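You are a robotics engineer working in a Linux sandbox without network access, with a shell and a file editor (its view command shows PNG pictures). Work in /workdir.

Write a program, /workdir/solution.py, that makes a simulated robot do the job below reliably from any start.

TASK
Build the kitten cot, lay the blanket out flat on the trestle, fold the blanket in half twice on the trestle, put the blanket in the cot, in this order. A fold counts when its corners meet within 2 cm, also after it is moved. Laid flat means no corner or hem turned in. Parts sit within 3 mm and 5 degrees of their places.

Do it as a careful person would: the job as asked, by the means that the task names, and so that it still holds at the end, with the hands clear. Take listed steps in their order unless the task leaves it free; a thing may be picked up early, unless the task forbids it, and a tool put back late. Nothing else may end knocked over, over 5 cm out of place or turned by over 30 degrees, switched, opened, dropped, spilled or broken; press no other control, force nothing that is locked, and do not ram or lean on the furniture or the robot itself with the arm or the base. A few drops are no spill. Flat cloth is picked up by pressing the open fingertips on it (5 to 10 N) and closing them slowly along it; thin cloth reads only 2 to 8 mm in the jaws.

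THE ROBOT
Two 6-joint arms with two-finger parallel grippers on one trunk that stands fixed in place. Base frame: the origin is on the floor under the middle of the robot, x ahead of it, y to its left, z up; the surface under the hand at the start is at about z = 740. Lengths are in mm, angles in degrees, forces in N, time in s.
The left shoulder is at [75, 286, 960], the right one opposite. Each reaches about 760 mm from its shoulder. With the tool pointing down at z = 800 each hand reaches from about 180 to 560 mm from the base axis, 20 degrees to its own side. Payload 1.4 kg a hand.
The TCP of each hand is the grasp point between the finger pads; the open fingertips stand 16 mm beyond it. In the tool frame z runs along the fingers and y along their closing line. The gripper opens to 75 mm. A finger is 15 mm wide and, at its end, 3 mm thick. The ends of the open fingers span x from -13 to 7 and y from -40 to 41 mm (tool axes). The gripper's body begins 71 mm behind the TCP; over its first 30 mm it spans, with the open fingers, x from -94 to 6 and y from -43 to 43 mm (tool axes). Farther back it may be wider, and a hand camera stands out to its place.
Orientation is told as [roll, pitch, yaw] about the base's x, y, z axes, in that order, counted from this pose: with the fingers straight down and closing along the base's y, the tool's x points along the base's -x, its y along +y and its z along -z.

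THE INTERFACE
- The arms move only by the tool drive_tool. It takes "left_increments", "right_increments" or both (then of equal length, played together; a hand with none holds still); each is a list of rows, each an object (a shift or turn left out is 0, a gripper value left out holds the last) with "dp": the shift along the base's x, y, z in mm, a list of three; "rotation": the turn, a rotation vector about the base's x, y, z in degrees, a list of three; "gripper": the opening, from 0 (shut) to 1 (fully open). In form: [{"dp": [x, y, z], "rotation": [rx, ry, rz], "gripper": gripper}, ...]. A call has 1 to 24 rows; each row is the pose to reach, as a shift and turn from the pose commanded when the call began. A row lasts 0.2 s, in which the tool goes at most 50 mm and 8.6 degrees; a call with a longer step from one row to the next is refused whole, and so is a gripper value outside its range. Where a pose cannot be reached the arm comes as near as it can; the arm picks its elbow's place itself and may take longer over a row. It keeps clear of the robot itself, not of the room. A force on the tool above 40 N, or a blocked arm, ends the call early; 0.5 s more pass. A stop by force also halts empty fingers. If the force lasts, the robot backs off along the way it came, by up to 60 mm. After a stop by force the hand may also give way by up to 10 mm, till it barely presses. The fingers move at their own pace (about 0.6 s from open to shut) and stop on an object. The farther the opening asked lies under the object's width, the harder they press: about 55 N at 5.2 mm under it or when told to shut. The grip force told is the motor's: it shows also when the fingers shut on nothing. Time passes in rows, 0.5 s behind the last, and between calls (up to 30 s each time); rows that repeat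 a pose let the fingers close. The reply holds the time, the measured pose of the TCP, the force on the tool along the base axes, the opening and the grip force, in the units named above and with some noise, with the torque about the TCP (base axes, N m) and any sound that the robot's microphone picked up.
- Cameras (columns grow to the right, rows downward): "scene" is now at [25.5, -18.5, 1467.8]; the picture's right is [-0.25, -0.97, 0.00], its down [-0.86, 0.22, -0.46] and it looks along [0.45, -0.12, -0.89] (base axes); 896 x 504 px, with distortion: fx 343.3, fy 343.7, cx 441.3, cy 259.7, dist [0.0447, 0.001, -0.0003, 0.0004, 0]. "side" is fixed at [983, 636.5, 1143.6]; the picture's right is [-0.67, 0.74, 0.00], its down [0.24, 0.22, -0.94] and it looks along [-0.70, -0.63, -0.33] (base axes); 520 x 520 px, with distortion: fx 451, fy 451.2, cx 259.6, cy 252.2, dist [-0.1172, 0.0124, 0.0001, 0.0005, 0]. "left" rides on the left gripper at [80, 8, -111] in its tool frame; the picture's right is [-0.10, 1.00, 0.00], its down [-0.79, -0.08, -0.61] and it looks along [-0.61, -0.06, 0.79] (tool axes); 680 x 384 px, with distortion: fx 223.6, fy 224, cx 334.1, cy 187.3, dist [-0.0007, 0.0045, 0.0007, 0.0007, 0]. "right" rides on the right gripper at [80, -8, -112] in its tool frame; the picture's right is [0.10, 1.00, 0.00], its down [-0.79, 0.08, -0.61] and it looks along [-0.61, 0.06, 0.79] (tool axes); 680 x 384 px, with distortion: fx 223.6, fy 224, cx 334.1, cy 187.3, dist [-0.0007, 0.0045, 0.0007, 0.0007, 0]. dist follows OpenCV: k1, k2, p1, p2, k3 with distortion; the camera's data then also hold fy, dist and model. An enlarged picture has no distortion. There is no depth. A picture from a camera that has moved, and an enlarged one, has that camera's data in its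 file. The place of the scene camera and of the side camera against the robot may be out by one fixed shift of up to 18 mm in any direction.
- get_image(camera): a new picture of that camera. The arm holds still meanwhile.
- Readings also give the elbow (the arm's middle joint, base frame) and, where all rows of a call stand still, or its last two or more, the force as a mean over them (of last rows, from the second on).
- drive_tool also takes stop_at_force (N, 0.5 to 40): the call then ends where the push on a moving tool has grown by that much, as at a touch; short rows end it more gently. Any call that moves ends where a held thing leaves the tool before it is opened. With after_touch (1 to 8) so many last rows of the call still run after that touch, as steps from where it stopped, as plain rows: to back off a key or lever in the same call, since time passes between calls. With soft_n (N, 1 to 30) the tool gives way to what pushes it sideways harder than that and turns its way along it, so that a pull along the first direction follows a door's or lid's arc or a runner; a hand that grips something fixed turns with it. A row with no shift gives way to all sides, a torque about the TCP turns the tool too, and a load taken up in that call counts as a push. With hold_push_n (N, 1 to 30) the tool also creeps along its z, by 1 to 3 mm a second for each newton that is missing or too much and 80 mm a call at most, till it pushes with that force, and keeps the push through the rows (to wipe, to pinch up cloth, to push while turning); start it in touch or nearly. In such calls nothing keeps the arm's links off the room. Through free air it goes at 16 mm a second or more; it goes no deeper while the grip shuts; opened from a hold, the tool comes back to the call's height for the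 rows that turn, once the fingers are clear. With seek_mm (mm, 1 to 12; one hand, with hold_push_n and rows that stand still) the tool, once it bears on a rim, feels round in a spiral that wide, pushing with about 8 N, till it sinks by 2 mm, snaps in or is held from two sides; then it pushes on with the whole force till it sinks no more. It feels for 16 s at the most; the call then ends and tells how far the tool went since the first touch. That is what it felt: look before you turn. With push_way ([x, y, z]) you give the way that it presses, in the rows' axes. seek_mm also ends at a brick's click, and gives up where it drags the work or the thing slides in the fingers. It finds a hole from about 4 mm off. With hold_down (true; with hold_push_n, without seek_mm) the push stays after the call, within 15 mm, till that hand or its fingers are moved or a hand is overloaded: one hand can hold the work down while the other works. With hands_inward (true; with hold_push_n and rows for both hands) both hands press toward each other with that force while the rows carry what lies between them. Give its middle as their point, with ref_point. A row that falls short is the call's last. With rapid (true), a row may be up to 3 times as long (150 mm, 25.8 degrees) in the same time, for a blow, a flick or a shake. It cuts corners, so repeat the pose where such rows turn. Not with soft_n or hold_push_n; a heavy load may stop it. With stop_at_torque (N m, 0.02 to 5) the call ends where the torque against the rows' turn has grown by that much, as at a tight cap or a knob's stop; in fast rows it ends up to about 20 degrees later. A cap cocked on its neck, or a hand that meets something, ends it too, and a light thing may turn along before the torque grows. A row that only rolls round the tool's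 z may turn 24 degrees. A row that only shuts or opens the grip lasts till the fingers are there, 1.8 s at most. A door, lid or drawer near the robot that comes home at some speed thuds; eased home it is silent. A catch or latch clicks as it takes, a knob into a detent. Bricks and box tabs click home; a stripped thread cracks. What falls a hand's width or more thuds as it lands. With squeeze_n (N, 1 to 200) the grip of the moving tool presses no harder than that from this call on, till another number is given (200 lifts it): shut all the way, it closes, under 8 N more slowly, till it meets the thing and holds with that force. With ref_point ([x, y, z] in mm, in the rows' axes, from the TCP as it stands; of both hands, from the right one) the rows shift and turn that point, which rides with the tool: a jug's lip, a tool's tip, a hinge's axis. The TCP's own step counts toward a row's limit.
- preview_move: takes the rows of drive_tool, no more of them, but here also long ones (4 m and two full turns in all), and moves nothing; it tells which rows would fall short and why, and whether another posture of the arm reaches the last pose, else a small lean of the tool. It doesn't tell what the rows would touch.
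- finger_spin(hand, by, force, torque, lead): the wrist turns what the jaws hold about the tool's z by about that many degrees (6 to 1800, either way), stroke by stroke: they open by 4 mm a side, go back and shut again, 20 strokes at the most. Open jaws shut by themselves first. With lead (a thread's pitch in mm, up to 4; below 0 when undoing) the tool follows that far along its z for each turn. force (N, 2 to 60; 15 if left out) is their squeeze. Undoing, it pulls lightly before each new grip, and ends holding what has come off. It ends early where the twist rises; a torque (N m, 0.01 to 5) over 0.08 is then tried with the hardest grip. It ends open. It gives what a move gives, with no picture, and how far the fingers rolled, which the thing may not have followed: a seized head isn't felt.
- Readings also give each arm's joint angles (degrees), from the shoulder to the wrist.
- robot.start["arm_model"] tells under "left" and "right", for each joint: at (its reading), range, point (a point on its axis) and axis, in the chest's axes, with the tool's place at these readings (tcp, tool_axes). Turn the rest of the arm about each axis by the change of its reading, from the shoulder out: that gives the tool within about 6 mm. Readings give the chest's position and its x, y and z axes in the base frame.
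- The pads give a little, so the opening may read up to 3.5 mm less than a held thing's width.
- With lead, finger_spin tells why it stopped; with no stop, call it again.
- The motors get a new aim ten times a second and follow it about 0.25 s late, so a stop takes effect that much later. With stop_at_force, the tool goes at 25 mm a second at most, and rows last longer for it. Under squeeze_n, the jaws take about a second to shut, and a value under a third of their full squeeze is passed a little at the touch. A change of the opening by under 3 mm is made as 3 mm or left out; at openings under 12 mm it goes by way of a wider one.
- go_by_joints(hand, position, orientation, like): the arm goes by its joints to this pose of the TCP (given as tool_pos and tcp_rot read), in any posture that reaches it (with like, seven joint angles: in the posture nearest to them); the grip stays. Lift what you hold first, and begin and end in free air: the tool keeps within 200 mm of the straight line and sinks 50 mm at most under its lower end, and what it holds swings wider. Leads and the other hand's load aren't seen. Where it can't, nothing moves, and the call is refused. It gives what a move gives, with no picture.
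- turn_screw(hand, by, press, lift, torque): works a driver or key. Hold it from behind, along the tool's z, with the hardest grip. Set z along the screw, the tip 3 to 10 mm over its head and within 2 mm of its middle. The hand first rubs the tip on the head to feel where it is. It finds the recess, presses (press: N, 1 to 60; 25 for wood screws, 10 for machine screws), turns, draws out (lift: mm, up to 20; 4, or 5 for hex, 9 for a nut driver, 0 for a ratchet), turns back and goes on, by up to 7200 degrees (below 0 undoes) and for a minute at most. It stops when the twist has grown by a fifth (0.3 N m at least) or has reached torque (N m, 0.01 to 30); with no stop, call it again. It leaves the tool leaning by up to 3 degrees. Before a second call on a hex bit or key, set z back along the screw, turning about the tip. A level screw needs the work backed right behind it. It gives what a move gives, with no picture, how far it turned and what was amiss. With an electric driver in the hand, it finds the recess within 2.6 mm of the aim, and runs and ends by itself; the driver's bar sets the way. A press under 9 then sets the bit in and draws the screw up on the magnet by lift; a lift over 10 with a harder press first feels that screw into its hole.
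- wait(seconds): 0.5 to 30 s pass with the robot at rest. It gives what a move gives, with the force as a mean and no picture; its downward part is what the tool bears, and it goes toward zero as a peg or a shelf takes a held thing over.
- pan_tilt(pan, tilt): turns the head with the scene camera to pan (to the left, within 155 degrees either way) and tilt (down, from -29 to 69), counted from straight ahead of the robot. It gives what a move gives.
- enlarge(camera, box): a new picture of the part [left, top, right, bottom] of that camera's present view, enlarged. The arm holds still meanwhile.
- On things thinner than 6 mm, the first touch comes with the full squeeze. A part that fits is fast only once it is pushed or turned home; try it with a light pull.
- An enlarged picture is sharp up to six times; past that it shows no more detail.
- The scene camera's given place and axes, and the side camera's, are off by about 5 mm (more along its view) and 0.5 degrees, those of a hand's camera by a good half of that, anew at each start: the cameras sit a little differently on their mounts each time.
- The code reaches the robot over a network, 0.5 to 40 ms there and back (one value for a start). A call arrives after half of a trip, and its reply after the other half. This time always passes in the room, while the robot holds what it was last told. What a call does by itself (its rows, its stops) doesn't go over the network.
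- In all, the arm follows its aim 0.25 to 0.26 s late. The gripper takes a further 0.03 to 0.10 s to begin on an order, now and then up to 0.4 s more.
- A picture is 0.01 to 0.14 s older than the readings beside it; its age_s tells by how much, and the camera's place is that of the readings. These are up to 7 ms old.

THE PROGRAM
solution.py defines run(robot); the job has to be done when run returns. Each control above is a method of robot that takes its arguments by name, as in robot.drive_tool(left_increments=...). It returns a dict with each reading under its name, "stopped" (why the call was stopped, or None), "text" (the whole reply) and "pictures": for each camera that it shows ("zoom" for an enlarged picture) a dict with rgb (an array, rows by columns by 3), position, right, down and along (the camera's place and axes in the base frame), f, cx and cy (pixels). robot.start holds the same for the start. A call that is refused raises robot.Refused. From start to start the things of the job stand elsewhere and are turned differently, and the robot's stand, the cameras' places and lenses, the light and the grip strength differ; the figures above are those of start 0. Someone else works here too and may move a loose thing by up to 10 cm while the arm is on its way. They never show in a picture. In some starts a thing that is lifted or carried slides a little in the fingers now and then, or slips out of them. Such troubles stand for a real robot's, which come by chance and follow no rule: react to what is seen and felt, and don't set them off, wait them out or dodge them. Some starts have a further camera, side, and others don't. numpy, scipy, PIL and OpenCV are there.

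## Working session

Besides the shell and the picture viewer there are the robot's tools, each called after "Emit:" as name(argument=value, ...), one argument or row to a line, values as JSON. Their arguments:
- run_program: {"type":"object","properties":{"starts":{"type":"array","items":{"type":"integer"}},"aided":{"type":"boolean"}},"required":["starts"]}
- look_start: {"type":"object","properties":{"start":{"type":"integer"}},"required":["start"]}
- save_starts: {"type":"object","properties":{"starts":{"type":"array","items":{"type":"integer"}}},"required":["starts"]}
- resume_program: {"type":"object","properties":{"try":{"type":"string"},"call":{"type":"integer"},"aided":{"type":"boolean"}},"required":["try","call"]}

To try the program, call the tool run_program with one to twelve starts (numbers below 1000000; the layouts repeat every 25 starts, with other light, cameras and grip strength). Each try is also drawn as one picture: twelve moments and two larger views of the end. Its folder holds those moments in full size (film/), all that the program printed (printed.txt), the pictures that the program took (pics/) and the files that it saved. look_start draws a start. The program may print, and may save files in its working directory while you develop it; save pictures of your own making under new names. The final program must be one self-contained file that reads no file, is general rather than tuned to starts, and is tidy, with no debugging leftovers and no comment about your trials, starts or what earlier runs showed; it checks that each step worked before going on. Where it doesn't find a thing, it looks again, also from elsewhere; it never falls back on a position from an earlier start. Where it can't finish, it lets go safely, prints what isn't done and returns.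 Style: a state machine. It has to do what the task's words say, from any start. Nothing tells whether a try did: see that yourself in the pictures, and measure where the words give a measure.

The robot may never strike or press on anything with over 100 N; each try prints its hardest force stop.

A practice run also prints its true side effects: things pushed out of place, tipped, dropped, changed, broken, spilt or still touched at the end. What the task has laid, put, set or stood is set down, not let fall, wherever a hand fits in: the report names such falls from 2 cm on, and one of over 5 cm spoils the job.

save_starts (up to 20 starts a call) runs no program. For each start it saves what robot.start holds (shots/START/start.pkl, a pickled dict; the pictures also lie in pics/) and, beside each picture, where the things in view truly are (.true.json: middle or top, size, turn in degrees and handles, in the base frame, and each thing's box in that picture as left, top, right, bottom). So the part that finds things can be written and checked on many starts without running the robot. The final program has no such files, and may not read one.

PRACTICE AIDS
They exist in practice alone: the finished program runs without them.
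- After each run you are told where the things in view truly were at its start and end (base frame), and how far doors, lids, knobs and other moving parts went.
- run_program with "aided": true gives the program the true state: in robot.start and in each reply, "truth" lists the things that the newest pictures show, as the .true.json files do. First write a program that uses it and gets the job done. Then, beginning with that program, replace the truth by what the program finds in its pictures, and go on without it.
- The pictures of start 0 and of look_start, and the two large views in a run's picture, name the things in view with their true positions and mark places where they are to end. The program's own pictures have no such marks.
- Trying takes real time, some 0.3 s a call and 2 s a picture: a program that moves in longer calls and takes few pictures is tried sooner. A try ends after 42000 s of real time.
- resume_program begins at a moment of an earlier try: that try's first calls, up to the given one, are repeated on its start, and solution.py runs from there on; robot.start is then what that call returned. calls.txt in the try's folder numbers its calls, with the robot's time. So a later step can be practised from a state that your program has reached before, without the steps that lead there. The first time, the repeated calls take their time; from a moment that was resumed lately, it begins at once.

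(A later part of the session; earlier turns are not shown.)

```bash
cd /workdir && cat src/a_base.py src/f_reach.py src/c_room.py
```

```text
"""Builds the kitten cot, spreads the blanket, folds it twice and lays it in the cot."""
import contextlib
import itertools
import re

import cv2
import numpy as np
from scipy import ndimage, optimize
from scipy.spatial.transform import Rotation

HANDS = ("left", "right")
SIDE = {"left": 1.0, "right": -1.0}
OTHER = {"left": "right", "right": "left"}
EX, EY, EZ = np.eye(3)
TABLE_Z = 740.0


# ---------------------------------------------------------------- geometry

def unit(v):
    v = np.asarray(v, float)
    return v / np.maximum(np.linalg.norm(v, axis=-1, keepdims=True), 1e-12)


def norm(v):
    return np.linalg.norm(v, axis=-1)


def turn(axis, degrees=1.0):
    return Rotation.from_rotvec(np.radians(degrees) * np.asarray(axis, float)).as_matrix()


def turn_vector(rotation):
    return np.degrees(Rotation.from_matrix(rotation).as_rotvec())


def frame(rotation=np.eye(3), origin=(0, 0, 0)):
    pose = np.zeros(np.broadcast_shapes(np.shape(rotation)[:-2], np.shape(origin)[:-1]) + (4, 4))
    pose[..., :3, :3], pose[..., :3, 3], pose[..., 3, 3] = rotation, origin, 1.0
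    return pose


def shift(x, y=None, z=None):
    return frame(origin=x if y is None else (x, y, z))


def inverse(pose):
    return frame(pose[:3, :3].T, -pose[:3, :3].T @ pose[:3, 3])


def apply(pose, points):
    """Carries points by one pose, or by each pose of a stack."""
    origin = pose[:3, 3] if pose.ndim == 2 else pose[..., None, :3, 3]
    return np.asarray(points, float) @ np.swapaxes(pose[..., :3, :3], -1, -2) + origin


def blend(a, b, share):
    rotation = turn(turn_vector(b[:3, :3] @ a[:3, :3].T), share) @ a[:3, :3]
    return frame(rotation, a[:3, 3] + share * (b[:3, 3] - a[:3, 3]))


def apart(a, b):
    """Distance (mm) and angle (degrees) between two poses."""
    return norm(a[:3, 3] - b[:3, 3]), norm(turn_vector(a[:3, :3] @ b[:3, :3].T))


def heading(v):
    return np.degrees(np.arctan2(v[1], v[0]))


def toward(degrees):
    return np.array([np.cos(np.radians(degrees)), np.sin(np.radians(degrees)), 0.0])


def wrap(degrees):
    return (degrees + 180.0) % 360.0 - 180.0


def at_height(point, z):
    return np.array([point[0], point[1], z], float)


# ---------------------------------------------------------------- arm kinematics

DOWN = np.diag([-1.0, 1.0, -1.0])
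ARM_BASE = {hand: np.array([60.0, 300.0 * SIDE[hand], 960.0]) for hand in HANDS}
SHOULDER, UPPER_ARM, FOREARM, WRIST = 20.0, 264.0, np.hypot(245.0, 60.0), 74.0
FOREARM_KINK = np.degrees(np.arctan2(60.0, 245.0))
WRIST_TO_TCP, TIP = np.array([44.0, 0.0, 166.3]), np.array([0.0, 0.0, 15.5])
JOINT_RANGE = {
    "left": np.array([[-173, 148], [-88, 118], [2, 175], [-88, 88], [-88, 88], [-118, 118.0]]),
    "right": np.array([[-148, 173], [-88, 118], [2, 175], [-88, 88], [-88, 88], [-118, 118.0]]),
}
MOTOR_RANGE = {hand: limits + [(1, -1), (1, -1), (18, -1), (1, -1), (1, -1), (1, -1)]
               for hand, limits in JOINT_RANGE.items()}
MOST_BIAS = np.array([3.0, 4.0, 4.0, 9.0, 9.0, 12.0])


def about(axis, angles):
    """Rotations about one of the three axes, for an array of angles in radians."""
    i, j = (axis + 1) % 3, (axis + 2) % 3
    matrices = np.zeros(np.shape(angles) + (3, 3))
    matrices[..., axis, axis] = 1.0
    matrices[..., i, i] = matrices[..., j, j] = np.cos(angles)
    matrices[..., j, i], matrices[..., i, j] = np.sin(angles), -np.sin(angles)
    return matrices


def arm_points(hand, joints):
    """Shoulder, elbow and the two wrist joints, and the tool's pose, for one posture or many."""
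    swing, shoulder, elbow, wrist, bend, roll = np.moveaxis(np.radians(joints), -1, 0)
    plane = about(2, swing)
    points = [ARM_BASE[hand] + SHOULDER * plane[..., 0]]
    for length, angle in ((UPPER_ARM, shoulder), (FOREARM, shoulder + elbow - np.radians(FOREARM_KINK)),
                          (WRIST, shoulder + elbow + wrist)):
        points.append(points[-1] + length * (plane @ about(1, angle))[..., 2])
    rotation = plane @ about(1, shoulder + elbow + wrist - np.pi) @ about(0, bend) @ about(2, roll) @ DOWN
    return np.stack(points, -2), frame(rotation, points[-1] + rotation @ WRIST_TO_TCP)


def tool_pose(hand, joints):
    return arm_points(hand, joints)[1]


def tip(poses):
    return poses[..., :3, 3] + poses[..., :3, :3] @ TIP


def solve_arm(hand, poses):
    """Joint angles for one tool pose or many, and the slack (degrees) to the nearest limit."""
    rotation = poses[..., :3, :3]
    x, y, z = np.moveaxis(poses[..., :3, 3] - rotation @ WRIST_TO_TCP - ARM_BASE[hand], -1, 0)
    swing = np.arctan2(y, x)
    c, s = np.cos(swing)[..., None], np.sin(swing)[..., None]
    m = rotation @ DOWN
    ahead, across = c * m[..., 0, :] + s * m[..., 1, :], c * m[..., 1, :] - s * m[..., 0, :]
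    pitch = np.arctan2(ahead[..., 2], m[..., 2, 2])
    bend = -np.arcsin(np.clip(across[..., 2], -1, 1))
    roll = np.arctan2(across[..., 0], across[..., 1])
    out, up = np.hypot(x, y) - SHOULDER + WRIST * np.sin(pitch), z + WRIST * np.cos(pitch)
    span = np.hypot(out, up)
    knee = np.arccos(np.clip((span ** 2 - UPPER_ARM ** 2 - FOREARM ** 2) / (2 * UPPER_ARM * FOREARM), -1, 1))
    shoulder = np.arctan2(out, up) - np.arctan2(FOREARM * np.sin(knee), UPPER_ARM + FOREARM * np.cos(knee))
    elbow = knee + np.radians(FOREARM_KINK)
    joints = np.degrees(np.stack([swing, shoulder, elbow, pitch + np.pi - shoulder - elbow, bend, roll], -1))
    limits = JOINT_RANGE[hand]
    slack = np.minimum(joints - limits[:, 0], limits[:, 1] - joints).min(-1)
    return joints, np.minimum(slack, (UPPER_ARM + FOREARM - span) / 2.0)


# ---------------------------------------------------------------- pictures

class Picture:
    """A picture with its camera: maps between pixels and the base frame."""

    def __init__(self, data, gains=(1.0, 1.0, 1.0), correction=np.eye(4)):
        self.rgb = np.asarray(data["rgb"], np.float32) * np.float32(gains)
        axes = Rotation.from_matrix(np.array([data["right"], data["down"], data["along"]]).T)
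        self.pose = correction @ frame(axes.as_matrix(), data["position"])
        self.focal = np.array([data["f"], data.get("fy", data["f"])], float)
        self.middle = np.array([data["cx"], data["cy"]], float)
        self.lens = np.array(data.get("dist", np.zeros(5)), float)
        self.size = np.array(self.rgb.shape[1::-1])
        self.hidden = np.zeros(self.rgb.shape[:2], bool)

    @property
    def eye(self):
        return self.pose[:3, 3]

    def _distort(self, p):
        k1, k2, p1, p2, k3 = self.lens
        x, y = p[..., 0], p[..., 1]
        r2 = x * x + y * y
        gain = 1 + r2 * (k1 + r2 * (k2 + r2 * k3))
        return np.stack([x * gain + 2 * p1 * x * y + p2 * (r2 + 2 * x * x),
                         y * gain + 2 * p2 * x * y + p1 * (r2 + 2 * y * y)], -1)

    def pixels(self, points):
        local = (np.asarray(points, float) - self.eye) @ self.pose[:3, :3]
        flat = local[..., :2] / np.maximum(local[..., 2], 0.2 * norm(local[..., :2]) + 1e-6)[..., None]
        return (self._distort(flat) if self.lens.any() else flat) * self.focal + self.middle

    def rays(self, pixels):
        seen = flat = (np.asarray(pixels, float) - self.middle) / self.focal
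        for _ in range(8 if self.lens.any() else 0):
            flat = flat + 0.9 * (seen - self._distort(flat))
        return unit(np.concatenate([flat, np.ones(flat.shape[:-1] + (1,))], -1) @ self.pose[:3, :3].T)

    def on_level(self, pixels, z):
        rays = self.rays(pixels)
        return self.eye + rays * ((z - self.eye[2]) / np.minimum(rays[..., 2], -1e-3))[..., None]

    def shows(self, pixels, margin=0):
        return np.all((pixels >= margin) & (pixels <= self.size - 1 - margin), -1)


def sample(image, pixels):
    """Values of an image at fractional pixels of any shape; zero outside."""
    flat = np.asarray(pixels, np.float32).reshape(-1, 2)
    count = len(flat)
    flat = np.concatenate([flat, np.zeros((1024 - count % 1024, 2), np.float32)]).reshape(-1, 1024, 2)
    values = cv2.remap(image, flat, None, cv2.INTER_LINEAR)
    return values.reshape((-1,) + image.shape[2:])[:count].reshape(np.shape(pixels)[:-1] + image.shape[2:])


# ---------------------------------------------------------------- choosing the hand's attitude along a path

def attitudes(twists, sways, nods):
    """Turns of the tool about the vertical, about its closing line and across that line."""
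    angles = block(twists, sways, nods)
    return angles, Rotation.from_euler("ZXY", angles[:, [0, 2, 1]], True).as_matrix() @ DOWN


def pinching(nod):
    return attitudes(np.arange(-50, 51, 10), np.arange(-55, 56, 5), (nod - 4, nod, nod + 4))


FREE = attitudes(np.arange(-90, 91, 15), *[(-110, -95, -80, -65, -50, -36, -24, -12, 0, 12, 24, 36, 50, 65, 80, 95, 110)] * 2)


class Station:
    """A point on a fingertip path.

    closing is the heading of the jaws' closing line and nod how far the fingers should point that way;
    care weighs leaving that attitude: by twisting, by swaying about the closing line and by nodding.
    Where the point can't be reached, it may give by so many mm toward the middle of the arm's range.
    shown are points that the arm should not hide from the head camera.
    """

    def __init__(self, point, closing, nod=0.0, care=(0.2, 0.2, 0.2), choices=FREE, opening=0.0, margin=12.0,
                 back=0.0, give=240, shown=None):
        self.point, self.closing, self.nod, self.care = np.asarray(point, float), closing, nod, care
        self.choices, self.opening, self.margin, self.back, self.give = choices, opening, margin, back, give
        self.shown = shown

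    def options(self, rig, hand, boxes, flip):
        """The postures that may serve, and their costs; flip turns the hand by half a turn."""
        angles, turns = self.choices
        turns = turn(EZ, self.closing - 90) @ turns
        easier = unit(at_height(ARM_BASE[hand] + 300 * EX, min(self.point[2], 1100)) - self.point)
        for give in range(0, self.give + 1, 15):
            poses = frame(turns @ turn(EZ, 180 * flip), self.point + give * easier - turns @ (TIP + self.back * EY))
            joints, slack = rig.solve(hand, poses)
            costs = (((angles - (0, 0, self.nod)) * self.care / 20) ** 2).sum(1) + (np.maximum(14 - slack, 0) / 8) ** 2
            order = np.argsort(costs)
            order = order[slack[order] > 4][:600]
            joints, poses, costs = joints[order], poses[order], costs[order] + give / 3
            balls = arm_balls(hand, joints, self.opening)
            room = np.minimum.reduce([clearance(balls, boxes), clearance(arm_balls(hand, joints, fingers=False), TABLE_TOP),
                                      3 * (apply(poses, [(-96, 0, -45)])[:, 0, 2] - TABLE_Z - 10)]) - self.margin
            if (room > 0).any():
                break
        if self.shown is not None:
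            costs += np.clip(25 - sight(rig.view.eye, self.shown, balls), 0, 50).sum(1) / 12
        return joints[room > 0], (costs + (np.maximum(20 - room, 0) / 14) ** 2)[room > 0]


def arm_gap(hand, joints, others):
    return between(arm_balls(hand, joints, 50), arm_balls(OTHER[hand], others, 50))


def jostling(gaps):
    return (np.maximum(60 - gaps, 0) / 20) ** 2 + (np.maximum(38 - gaps, 0) / 3) ** 2


def best_path(hand, options, start, others):
    """The best postures among the options of a row of stations, and their cost; others are the other arm's postures."""
    layers, totals, before = [], np.zeros(1), None if start is None else start[None]
    for index, (joints, costs) in enumerate(options):
        if not len(joints):
            return np.inf, None
        if others is not None:
            costs = costs + jostling(arm_gap(hand, joints, others[index]))
        joints, costs = joints[np.argsort(costs)[:250]], np.sort(costs)[:250]
        steps = np.zeros((1, len(joints))) if before is None else (((joints - before[:, None]) / 50) ** 2).sum(-1)
        layers.append((joints, np.argmin(totals[:, None] + steps, 0)))
        totals, before = (totals[:, None] + steps).min(0) + costs, joints
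    path, best = [], np.argmin(totals)
    for joints, back in reversed(layers):
        path.insert(0, joints[best])
        best = back[best]
    return totals.min(), np.array(path)


def plan_paths(rig, stations, boxes, flips=None, crowded=False):
    """Paths for one hand or for two that keep clear of each other: (cost, {hand: poses}, {hand: flip}).

    With flips given, the hands already hold something and go on from where they are.
    With crowded, a hand that has no stations can't make way.
    """
    options = {hand: {flip: [station.options(rig, hand, boxes, flip) for station in row]
                      for flip in ([flips[hand]] if flips else (0, 1))} for hand, row in stations.items()}
    still = {OTHER[hand]: np.tile(rig.posture(OTHER[hand]), (len(row), 1)) for hand, row in stations.items() if crowded}

    def plan(hand, others):
        return min((best_path(hand, row, rig.posture(hand) if flips else None, others) + (flip,)
                    for flip, row in options[hand].items()), key=lambda found: found[0])

    def in_turn(hands):
        costs, postures, chosen = {}, dict(still), {}
        for hand in hands:
            costs[hand], postures[hand], chosen[hand] = plan(hand, postures.get(OTHER[hand]))
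            if postures[hand] is None:
                return np.inf, {}, {}, np.inf
        paths, gap = {hand: tool_pose(hand, joints) for hand, joints in postures.items()}, np.inf
        if len(paths) == 2:
            gap = arm_gap("left", *(solve_arm(hand, dense(paths[hand], 4))[0] for hand in HANDS)).min()
        cost = sum(costs.values()) + jostling(gap) if gap > 20 else np.inf
        return cost, {hand: paths[hand] for hand in stations}, chosen, gap

    best = in_turn(stations)
    if len(stations) == 2 and best[3] < 70:
        best = min(in_turn(HANDS * 2), in_turn(HANDS[::-1] * 2), key=lambda found: found[0])
    return best[:3]


# ---------------------------------------------------------------- clearances

class Boxes:
    """A set of obstacles, each given as a pose and the points that it spans there."""

    def __init__(self, items):
        self.items = list(items)

    def __add__(self, other):
        return Boxes(self.items + other.items)

    def distance(self, points):
        nearest = np.full(np.shape(points)[:-1], 1e3)
        for pose, corners in self.items:
            low, high = corners.min(0), corners.max(0)
            beyond = np.abs(apply(inverse(pose), points) - (low + high) / 2) - (high - low) / 2
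            nearest = np.minimum(nearest, norm(np.maximum(beyond, 0)) + np.minimum(beyond.max(-1), 0))
        return nearest

    def solids(self):
        return [apply(pose, corners) for pose, corners in self.items]


BEAM = block((-100, 160), (-402, 402), (840, 900))
BODY = Boxes((np.eye(4), part) for part in (block((-100, 170), (-412, 412), (830, 910)),
                                            block((-90, 0), (-45, 45), (0, 1600)),
                                            block((-90, 80), (-80, 100), (1430, 1600))))
TABLE_TOP = Boxes([(np.eye(4), block((-2000, 2000), (-2000, 2000), (0, TABLE_Z)))])
FINGER_BALLS = np.array([(0, 2, 11, 5), (-5, 3, -2, 8), (-5, 6, -24, 11), (-28, 5, -20, 9),
                         (-8, 11, -48, 14), (-45, 11, -46, 14), (-82, 11, -52, 14)], float)
HAND_BALLS = np.array([(-15, 25, -78, 22), (-15, -25, -78, 22), (-73, 25, -80, 25), (-73, -25, -80, 25),
                       (-44, 0, -115, 34), (-50, 0, -166, 44), (86, 0, -120, 22), (40, 0, -120, 12)], float)
LINK_BALLS = np.array([(0, 0.25, 0, 36), (0, 0.45, 0, 36), (0, 0.65, 0, 38), (0, 0.83, 0, 43), (1, 0, 0, 48),
                       (1, 0.14, 30, 48), (1, 0.28, 48, 52), (1, 0.47, 35, 40), (1, 0.65, 22, 33),
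                       (1, 0.82, 11, 33), (2, 0, 0, 45), (2, 0.85, 45, 34)])


def hand_balls(gap):
    return np.concatenate([HAND_BALLS] + [(FINGER_BALLS + (0, gap / 2, 0, 0)) * (1, s, 1, 1) for s in (-1, 1)])


def arm_balls(hand, joints, gap=75.0, load=(), fingers=True):
    """Centres and radii of balls that cover the arm, its hand and a load (balls in the tool's frame)."""
    points, pose = arm_points(hand, joints)
    local = np.r_[hand_balls(gap) if fingers else HAND_BALLS, np.reshape(load, (-1, 4))]
    link, share = LINK_BALLS[:, 0].astype(int), LINK_BALLS[:, 1:2]
    spans = np.diff(points, axis=-2)[..., link, :]
    crooks = np.cross(unit(spans), about(2, np.radians(joints[..., :1]))[..., 1])
    centres = points[..., link, :] + share * spans + LINK_BALLS[:, 2:3] * crooks
    return np.concatenate([centres, apply(pose, local[:, :3])], -2), np.r_[LINK_BALLS[:, 3], local[:, 3]]


def clearance(balls, boxes):
    return (boxes.distance(balls[0]) - balls[1]).min(-1)


def between(first, second):
    """The least distance between two sets of balls."""
    distances = norm(first[0][..., :, None, :] - second[0][..., None, :, :])
    return (distances - first[1][:, None] - second[1]).min((-1, -2))


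def sight(eye, points, balls):
    """For each point, by how much the line of sight to it passes the balls."""
    rays, centres = unit(points - eye), balls[0] - eye
    along = np.clip(rays @ np.swapaxes(centres, -1, -2), 40, norm(points - eye)[..., None])
    return (norm(centres[..., None, :, :] - along[..., None] * rays[..., None, :]) - balls[1]).min(-1)


def shade(picture, balls, grow=0.0):
    """The pixels that balls hide."""
    mask = np.zeros(picture.size[::-1], np.uint8)
    ahead = (balls[0] - picture.eye) @ picture.pose[:3, 2] > balls[1] + grow + 10
    for centre, radius in zip(balls[0][ahead], balls[1][ahead]):
        ray = unit(centre - picture.eye)
        across = unit(np.cross(ray, picture.pose[:3, 0] + 0.01))
        rim = Rotation.from_rotvec(np.outer(np.arange(12) * np.pi / 6, ray)).apply(across * (radius + grow))
        cv2.fillConvexPoly(mask, hull_of(picture, centre + rim)[1].astype(np.int32), 1)
    return mask.view(bool)
```

```bash
cd /workdir && cat dev/lib.py; cat dev/l1.sh dev/cl.sh dev/pics.py; ls runs | tail -20; ls runs/025_start1 | head -80
```

```text
import glob,json,os,sys,pickle,time
for _f in sorted(glob.glob('/workdir/src/*.py')):
    exec(compile(open(_f).read(),_f,'exec'))
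from PIL import Image
np.set_printoptions(precision=1,suppress=True,linewidth=170)
def load(path):
    d=json.load(open(path[:-4]+'.json')); d['rgb']=np.array(Image.open(path).convert('RGB'))
    p=Picture(d); p.path=path; return p
def save(path,img): Image.fromarray(np.asarray(img).astype(np.uint8)).save(path)
def mosaic(imgs,cols,path='/tmp/m.png',w=None):
    imgs=[np.dstack([i]*3) if i.ndim==2 else i for i in imgs]
    if w: imgs=[cv2.resize(i,(w,int(i.shape[0]*w/i.shape[1])),interpolation=cv2.INTER_AREA) for i in imgs]
    h=max(i.shape[0] for i in imgs);w=max(i.shape[1] for i in imgs);rows=-(-len(imgs)//cols)
    m=np.zeros((h*rows,w*cols,3),np.uint8)
    for k,i in enumerate(imgs): m[h*(k//cols):h*(k//cols)+i.shape[0],w*(k%cols):w*(k%cols)+i.shape[1]]=i
    save(path,m)
def label(img,t,at=(4,14)):
    cv2.putText(img,str(t),at,0,0.5,(0,0,0),3);cv2.putText(img,str(t),at,0,0.5,(255,255,0),1);return img
def truth(s):
    d={}
    for s2 in (s%25,s%25+25):
        for f in glob.glob(f'/workdir/shots/{s2}/pics/*.true.json'):
            for o in json.load(open(f))['things']: d[o['name']]=o
    return d
import re
def start_no(): return int(re.search(r'start(\d+)',os.getcwd()).group(1))
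def log(*a):
    with open('log.txt','a') as f: print(*a,file=f)
class Spy:
    """dev wrapper: logs every call and keeps truth"""
    def __init__(s,robot):
        s._r=robot; s.start=robot.start; s.Refused=robot.Refused; s.T={o['name']:o for o in robot.start.get('truth',[])}; s.n=0; s.t0=time.time()
        s.f=open('calls.pkl','wb'); SPY[0]=s; s.t=0; pickle.dump(robot.start,open('start.pkl','wb')); open('src.txt','w').write(''.join(open(f).read() for f in sorted(glob.glob('/workdir/src/*.py'))))
    def __getattr__(s,name):
        def call(**k):
            r=getattr(s._r,name)(**k); s.n+=1; s.t=r.get('t',s.t)
            s.T.update({o['name']:o for o in r.get('truth',[])})
            pickle.dump((s.n,name,k,{a:b for a,b in r.items() if a!='pictures'},time.time()-s.t0),s.f); s.f.flush()
            extra=[l for l in r['text'].split('\n') if not re.match(r'(t:|left_|right_|chest|head pan|taken|\S+ joints allow|[\d.]+ times)',l)]
            if extra or r['stopped']: log('   #',s.n,name,r.get('t'),extra)
            return r
        return call
def box(c,size,yaw=0):
    return np.array([np.array(c)+turn(EZ,yaw)@(np.array(s)*size/2) for s in itertools.product((-1,1),repeat=3)])
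def calls(d):
    out=[];f=open(d+'/calls.pkl','rb')
    try:
        while True: out.append(pickle.load(f))
    except Exception: return out
def pic(d):
    p=Picture.__new__(Picture); p.__dict__=dict(d); p.rgb=p.rgb.astype(np.float32); return p
def draw(p,parts,pose,img=None,col=(255,255,0),covers=()):
    img=u8(p) if img is None else img
    for u in outline(p,parts,pose,covers)[1]: cv2.circle(img,tuple((u*16).astype(int)),12,col,-1,cv2.LINE_AA,4)
    return img

def u8(p): return np.clip(p.rgb,0,255).astype(np.uint8)
SPY=[None]; _k=[0]
def fmt(x):
    if isinstance(x,(float,np.floating)): return f'{x:.2f}'
    return str(x)
def trace(*a,show=None,img=None,outline=None,hands=(),board=None,pose=None,keep=None,quiet=False,grips=None):
    s=SPY[0]
    if quiet: return
    if s is None: print(*map(fmt,a)); return
    tag=''
    if keep is not None and KEEP[0]:
        pk=lambda p: {**p.__dict__,'rgb':u8(p)}
        pickle.dump(([pk(p) for p in keep[0]],*keep[1:],dict(s.T)),open(f'k{s.n:03d}.pkl','wb'))
    if board and s.T:
        if pose is None: s.get_image(camera='scene')
        if board in s.T:
            o=s.T[board]; c=s.T['kitten cot'] if 'kitten cot' in s.T else s.T['cot']; C=frame(turn(EZ,c['yaw']),at_height(c.get('centre',c.get('top')),740)); mid=(0,0,o['size'][2]/2)
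            t=apply(inverse(C),o['centre'])
            if pose is None: a+=('TRUE',t-apply(SEATS[board],mid),wrap(o['yaw']-c['yaw']),o['tilt'])
            else: a+=('ERR',apply(pose,mid)-t,wrap(heading(pose[:3,0])-o['yaw']+c['yaw']))
    if outline is not None:
        img=show_outline(outline,s.T); pickle.dump((s.n,outline.points,s.T.get('blanket')),open(f'o{s.n:03d}.pkl','wb'))
    if grips:
        rig,nips=grips; ims=[cv2.resize(np.asarray(s.enlarge(camera=h,box=[250,130,430,270])['pictures']['zoom']['rgb']).astype(np.uint8),(360,280)) for h in nips]; img=np.concatenate(ims,1)
        if 'blanket' in s.T:
            C=np.array(s.T['blanket']['own_corners'])
            for h,n in nips.items():
                d=C-tip(rig.pose(h)); d=d[np.argsort(norm(d))]; d=d[norm(d)<max(norm(d[0])+1,70)]; a+=('CORNER',(d@turn(EZ,n.closing+180*(n.back<0))).astype(int).tolist())
    if hands and VERBOSE[0]:
        ims=[np.asarray(s.get_image(camera=h)['pictures'][h]['rgb']).astype(np.uint8) for h in hands if h in s.start['pictures']]
        ims=[cv2.resize(i[120:384,190:490],(575,506),interpolation=cv2.INTER_CUBIC) if i.shape[0]==384 else cv2.resize(i,(506,506)) if i.shape[0]==520 else cv2.resize(i[:,150:750],(600,506)) for i in ims]
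        img=np.concatenate(ims,1)
    if (outline is not None or hands) and 'blanket' in s.T: a=a+('TRUE',np.array(s.T['blanket']['own_corners']).astype(int).tolist(),s.T['blanket'].get('lies_open'))
    if show is not None or img is not None:
        _k[0]+=1; tag=f'd{_k[0]:03d}_{a[0]}.jpg'.replace(' ','_'); Image.fromarray(draw(*show) if img is None else img).save(tag,quality=88)
    log(f'[{s.n} t={s.t} r={time.time()-s.t0:.0f}]',*map(fmt,a),tag)
def show_outline(o,T=None,marks=()):
    p=o.picture; im=u8(p)
    for u in p.pixels(o.points[::2]): cv2.circle(im,tuple((u*16).astype(int)),10,(255,255,0),-1,cv2.LINE_AA,4)
    for t in o.tips():
        u=p.pixels(t.point); cv2.circle(im,tuple(u.astype(int)),5,(0,255,255),1); label(im,f'{t.score:.2f}',tuple(p.pixels(t.point-22*toward(t.inward)).astype(int)-(14,-4)))
    if T is not None and 'blanket' in T:
        for i,c in enumerate(T['blanket']['own_corners']):
            u=p.pixels(c).astype(int); cv2.drawMarker(im,tuple(u),(255,255,255),cv2.MARKER_CROSS,12,1); cv2.putText(im,str(i),tuple(u+(5,-5)),0,0.7,(255,255,255),2)
    for m in marks: cv2.drawMarker(im,tuple(p.pixels(m).astype(int)),(0,0,255),cv2.MARKER_TILTED_CROSS,10,2)
    return im

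VERBOSE=[True]; KEEP=[False]
import traceback
def guard(f):
    def run(robot):
        try: f(Spy(robot))
        except Exception as e:
            tb=traceback.extract_tb(e.__traceback__); log('EXC',repr(e)[:300],[(t.name,t.lineno) for t in tb[1:]])
    return run
class Ideal:
    """offline robot: goes exactly where told"""
    class Refused(Exception): pass
    def __init__(s,pan=-4):
        s.P={h:rest_pose(h,2) for h in HANDS}; s.G={h:75. for h in HANDS}; s.t=0; s.rows=[]
        a=turn(EZ,pan)@turn(EY,55)
        s.start=s.r(); s.start['pictures']={'scene':dict(rgb=np.zeros((504,896,3)),position=[27,-3,1468],right=-a[:,1],down=-a[:,2],along=a[:,0],f=343,cx=448,cy=252)}
        for h in HANDS:
            R=s.P[h][:3,:3]; sd=SIDE[h]; s.start['pictures'][h]=dict(rgb=np.zeros((384,680,3)),position=apply(s.P[h],(80,8*sd,-111)),right=R@[-.1*sd,1,0],down=R@[-.79,-.08*sd,-.61],along=R@[-.61,-.06*sd,.79],f=224,cx=340,cy=192)
    def r(s):
        d={'stopped':None,'t':s.t,'text':''}
        for h in HANDS:
            d[h+'_tool_pos']=s.P[h][:3,3].copy(); d[h+'_tcp_rot']=Rotation.from_matrix(s.P[h][:3,:3]@DOWN).as_euler('xyz',True); d[h+'_finger_gap']=max(s.G[h],8); d[h+'_contact_force']=[0,0,0]
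        return d
    def drive_tool(s,**k):
        for h in HANDS:
            if h+'_increments' in k:
                rows=k[h+'_increments']; P=s.P[h]; n=len(rows)
                for row in rows:
                    s.P[h]=frame(turn(row.get('rotation',[0,0,0]))@P[:3,:3],P[:3,3]+row['dp']); s.G[h]=row.get('gripper',s.G[h]/75)*75; s.rows.append((h,s.P[h]))
        s.t+=0.2*n+0.5
        return s.r()
def offline(s):
    L=pickle.load(open('/workdir/dev/layouts.pkl','rb'))[s]
    g=Rig(Ideal(heading(L['table'][:3,0])-4)); sc=Scene(g)
    sc.table,sc.table_size,sc.cot,sc.rack,sc.leaflet=L['table'],np.array([740.,1380]),L['cot'],L['rack'],L['leaflet']
    sc.boards={n:sc.rack@RACK_SLOT[n] for n in BOARDS}; sc.expect_blanket(truth(s)['blanket']['corners'])
    return g,sc
def sub(f,a,b):
    f='/workdir/src/'+[x for x in os.listdir('/workdir/src') if x.startswith(f)][0]; s=open(f).read(); assert s.count(a)==1,(f,s.count(a),a); open(f,'w').write(s.replace(a,b))
def prepared(robot):
    """dev: survey, cached per start number"""
    g=Rig(robot); sc=Scene(g); f=f'/workdir/dev/cache/{start_no()}.pkl'
    if os.path.exists(f):
        d=pickle.load(open(f,'rb')); sc.__dict__.update(d['scene']); g.gains,g.correction=d['gains'],d['correction']
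        for h in HANDS: g.calibration[h]=Calibration(h,d['cal'][h]); g.goal[h]=g.pose(h)
        g.reading=robot.pan_tilt(pan=d['pan'],tilt=55); sc.rest(which=2); g.look()
    else:
        sc.survey(); pan=[c[2]['pan'] for c in calls('.') if c[1]=='pan_tilt'][-1]
        pickle.dump(dict(scene={k:v for k,v in sc.__dict__.items() if k!='rig'},gains=g.gains,correction=g.correction,cal={h:g.calibration[h].values for h in HANDS},pan=pan),open(f,'wb'))
    return g,sc
def cut(f,a,b,new):
    f='/workdir/src/'+[x for x in os.listdir('/workdir/src') if x.startswith(f)][0]; s=open(f).read(); i=s.index(a); j=s.index(b,i) if b else len(s); open(f,'w').write(s[:i]+new+s[j:])

class Replay:
    """feeds a recorded try back to the program"""
    class Refused(Exception): pass
    def __init__(s,d,start):
        s.C=calls(d); s.files=sorted(f for f in glob.glob(d+'/pics/*.png') if not os.path.basename(f).startswith('000')); s.n=0; s.T={}
        s.files.sort(key=lambda f:int(os.path.basename(f).split('_')[0]))
        f=d+'/start.pkl'
        s.start=pickle.load(open(f if os.path.exists(f) else f'/workdir/shots/{start}/start.pkl','rb'))
    def __getattr__(s,name):
        def call(**k):
            if s.n>=len(s.C): raise EOFError
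            c=s.C[s.n]; s.n+=1; assert c[1]==name,(s.n,c[1],name)
            r=dict(c[3]); s.T.update({o['name']:o for o in r.get('truth',[])})
            if name in ('enlarge','get_image'):
                f=s.files.pop(0); d=json.load(open(f[:-4]+'.json')); d['rgb']=np.array(Image.open(f).convert('RGB'))
                r['pictures']={'zoom' if name=='enlarge' else k['camera']:d}
            return r
        return call
def checkpoint(g,*objs):
    r=g.robot; g.robot=None; rd=g.reading; g.reading={a:b for a,b in rd.items() if a!='pictures'}
    pickle.dump((g,)+objs,open(f'cp{r.n}.pkl','wb')); g.robot=r; log('checkpoint',r.n)
def restore(robot,path):
    o=pickle.load(open(path,'rb')); o[0].robot=robot; robot.start['pictures']={'scene':0,'left':0,'right':0,**pickle.load(open(os.path.dirname(path)+'/start.pkl','rb'))['pictures']}; return o

def why(e): log('TROUBLE',str(e)[:150],[(t.name,t.lineno) for t in traceback.extract_tb(e.__traceback__)[1:]])

VARY={}; _rng=np.random.default_rng(os.getpid())
def vary():
    for k,v in VARY.items(): P[k]=v[_rng.integers(len(v))]
#!/bin/sh
# usage: l1.sh run start [width]
grep -v "] hand \|calibration \|postures\|] cot \[\|] leaflet \[\|] rack \[" /workdir/runs/$1_start$2/log.txt | sed 's/np.float64//g; s/array//g; s/ d0*\([0-9]*\)_[a-z_0-9]*.jpg/ d\1/; s/, /,/g; s/  */ /g; s/\[ /[/g; s/ \]/]/g; s/^\[\([0-9]*\) t=\([0-9]*\)[0-9.]* r=[0-9]*\]/\1 \2s/' | cut -c1-${3:-200}
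#!/bin/sh
# summary per start
for d in /workdir/runs/$1_*; do echo -n "${d##*start}: "; awk '/\] drag/{printf "D "} /\] fetch/{printf "| F%s ", substr($6,1,1)} /\] meeting/{printf "M "} /\] state/{printf "s"} /\] seat/{printf " seat %.1f/%.1f ", $5,$6} /\] blanket/{printf "b%d ", $5*100} /\] pinched/{printf "P "} /\] taut/{printf "T%d ", $6} /\] laid/{printf "LAY "} /^FLAT|^STATE|^FOLD/{printf "%s ", $0} /EXC|TROUBLE/{gsub(/the commanded pose is now the measured one|a move was stopped: |\(the readings.*stop\)|\x27/,""); gsub(/, /,","); printf "<%s> ", substr($0,1,170)} END{print ""}' $d/log.txt; done
# usage: pics.py run starts kinds cols width [first last]
import sys; sys.path.insert(0,'/workdir/dev')
from lib import *
run,starts,kinds,cols,w=sys.argv[1:6]; fs=[]
for s in starts.split(','):
    f=sorted(x for k in kinds.split(',') for x in glob.glob(f'/workdir/runs/{run}_start{s}/d*_{k}.jpg'))
    fs+=f[slice(*[int(x) if x!='-' else None for x in sys.argv[6:8]])] if len(sys.argv)>6 else f
w=int(w); ims=[]
for f in fs:
    i=np.array(Image.open(f)); k=min(w/i.shape[1],w*.5625/i.shape[0]); ims.append(label(cv2.resize(i,None,fx=k,fy=k,interpolation=cv2.INTER_AREA),f.split('start')[1][:-4]))
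mosaic(ims,int(cols))
017_start7
018_start0
018_start1
018_start10
018_start11
018_start12
018_start13
018_start16
018_start19
018_start2
018_start21
018_start4
018_start7
019_start1
020_start13
021_start1
022_start1
023_start1
024_start1
025_start1
calls.pkl
calls.txt
cp18.pkl
cp37.pkl
d001_blanket.jpg
d002_pinched.jpg
d003_blanket.jpg
d004_laid.jpg
d005_blanket.jpg
d006_zoom.jpg
d007_pinched.jpg
d008_blanket.jpg
d009_laid.jpg
d010_blanket.jpg
d011_zoom.jpg
d012_pinched.jpg
d013_pinched.jpg
d014_hanging.jpg
film
film.png
log.txt
o001.pkl
o009.pkl
o016.pkl
o028.pkl
o036.pkl
pics
printed.txt
solution.py
src.txt
start.pkl
z018.pkl
z037.pkl
```

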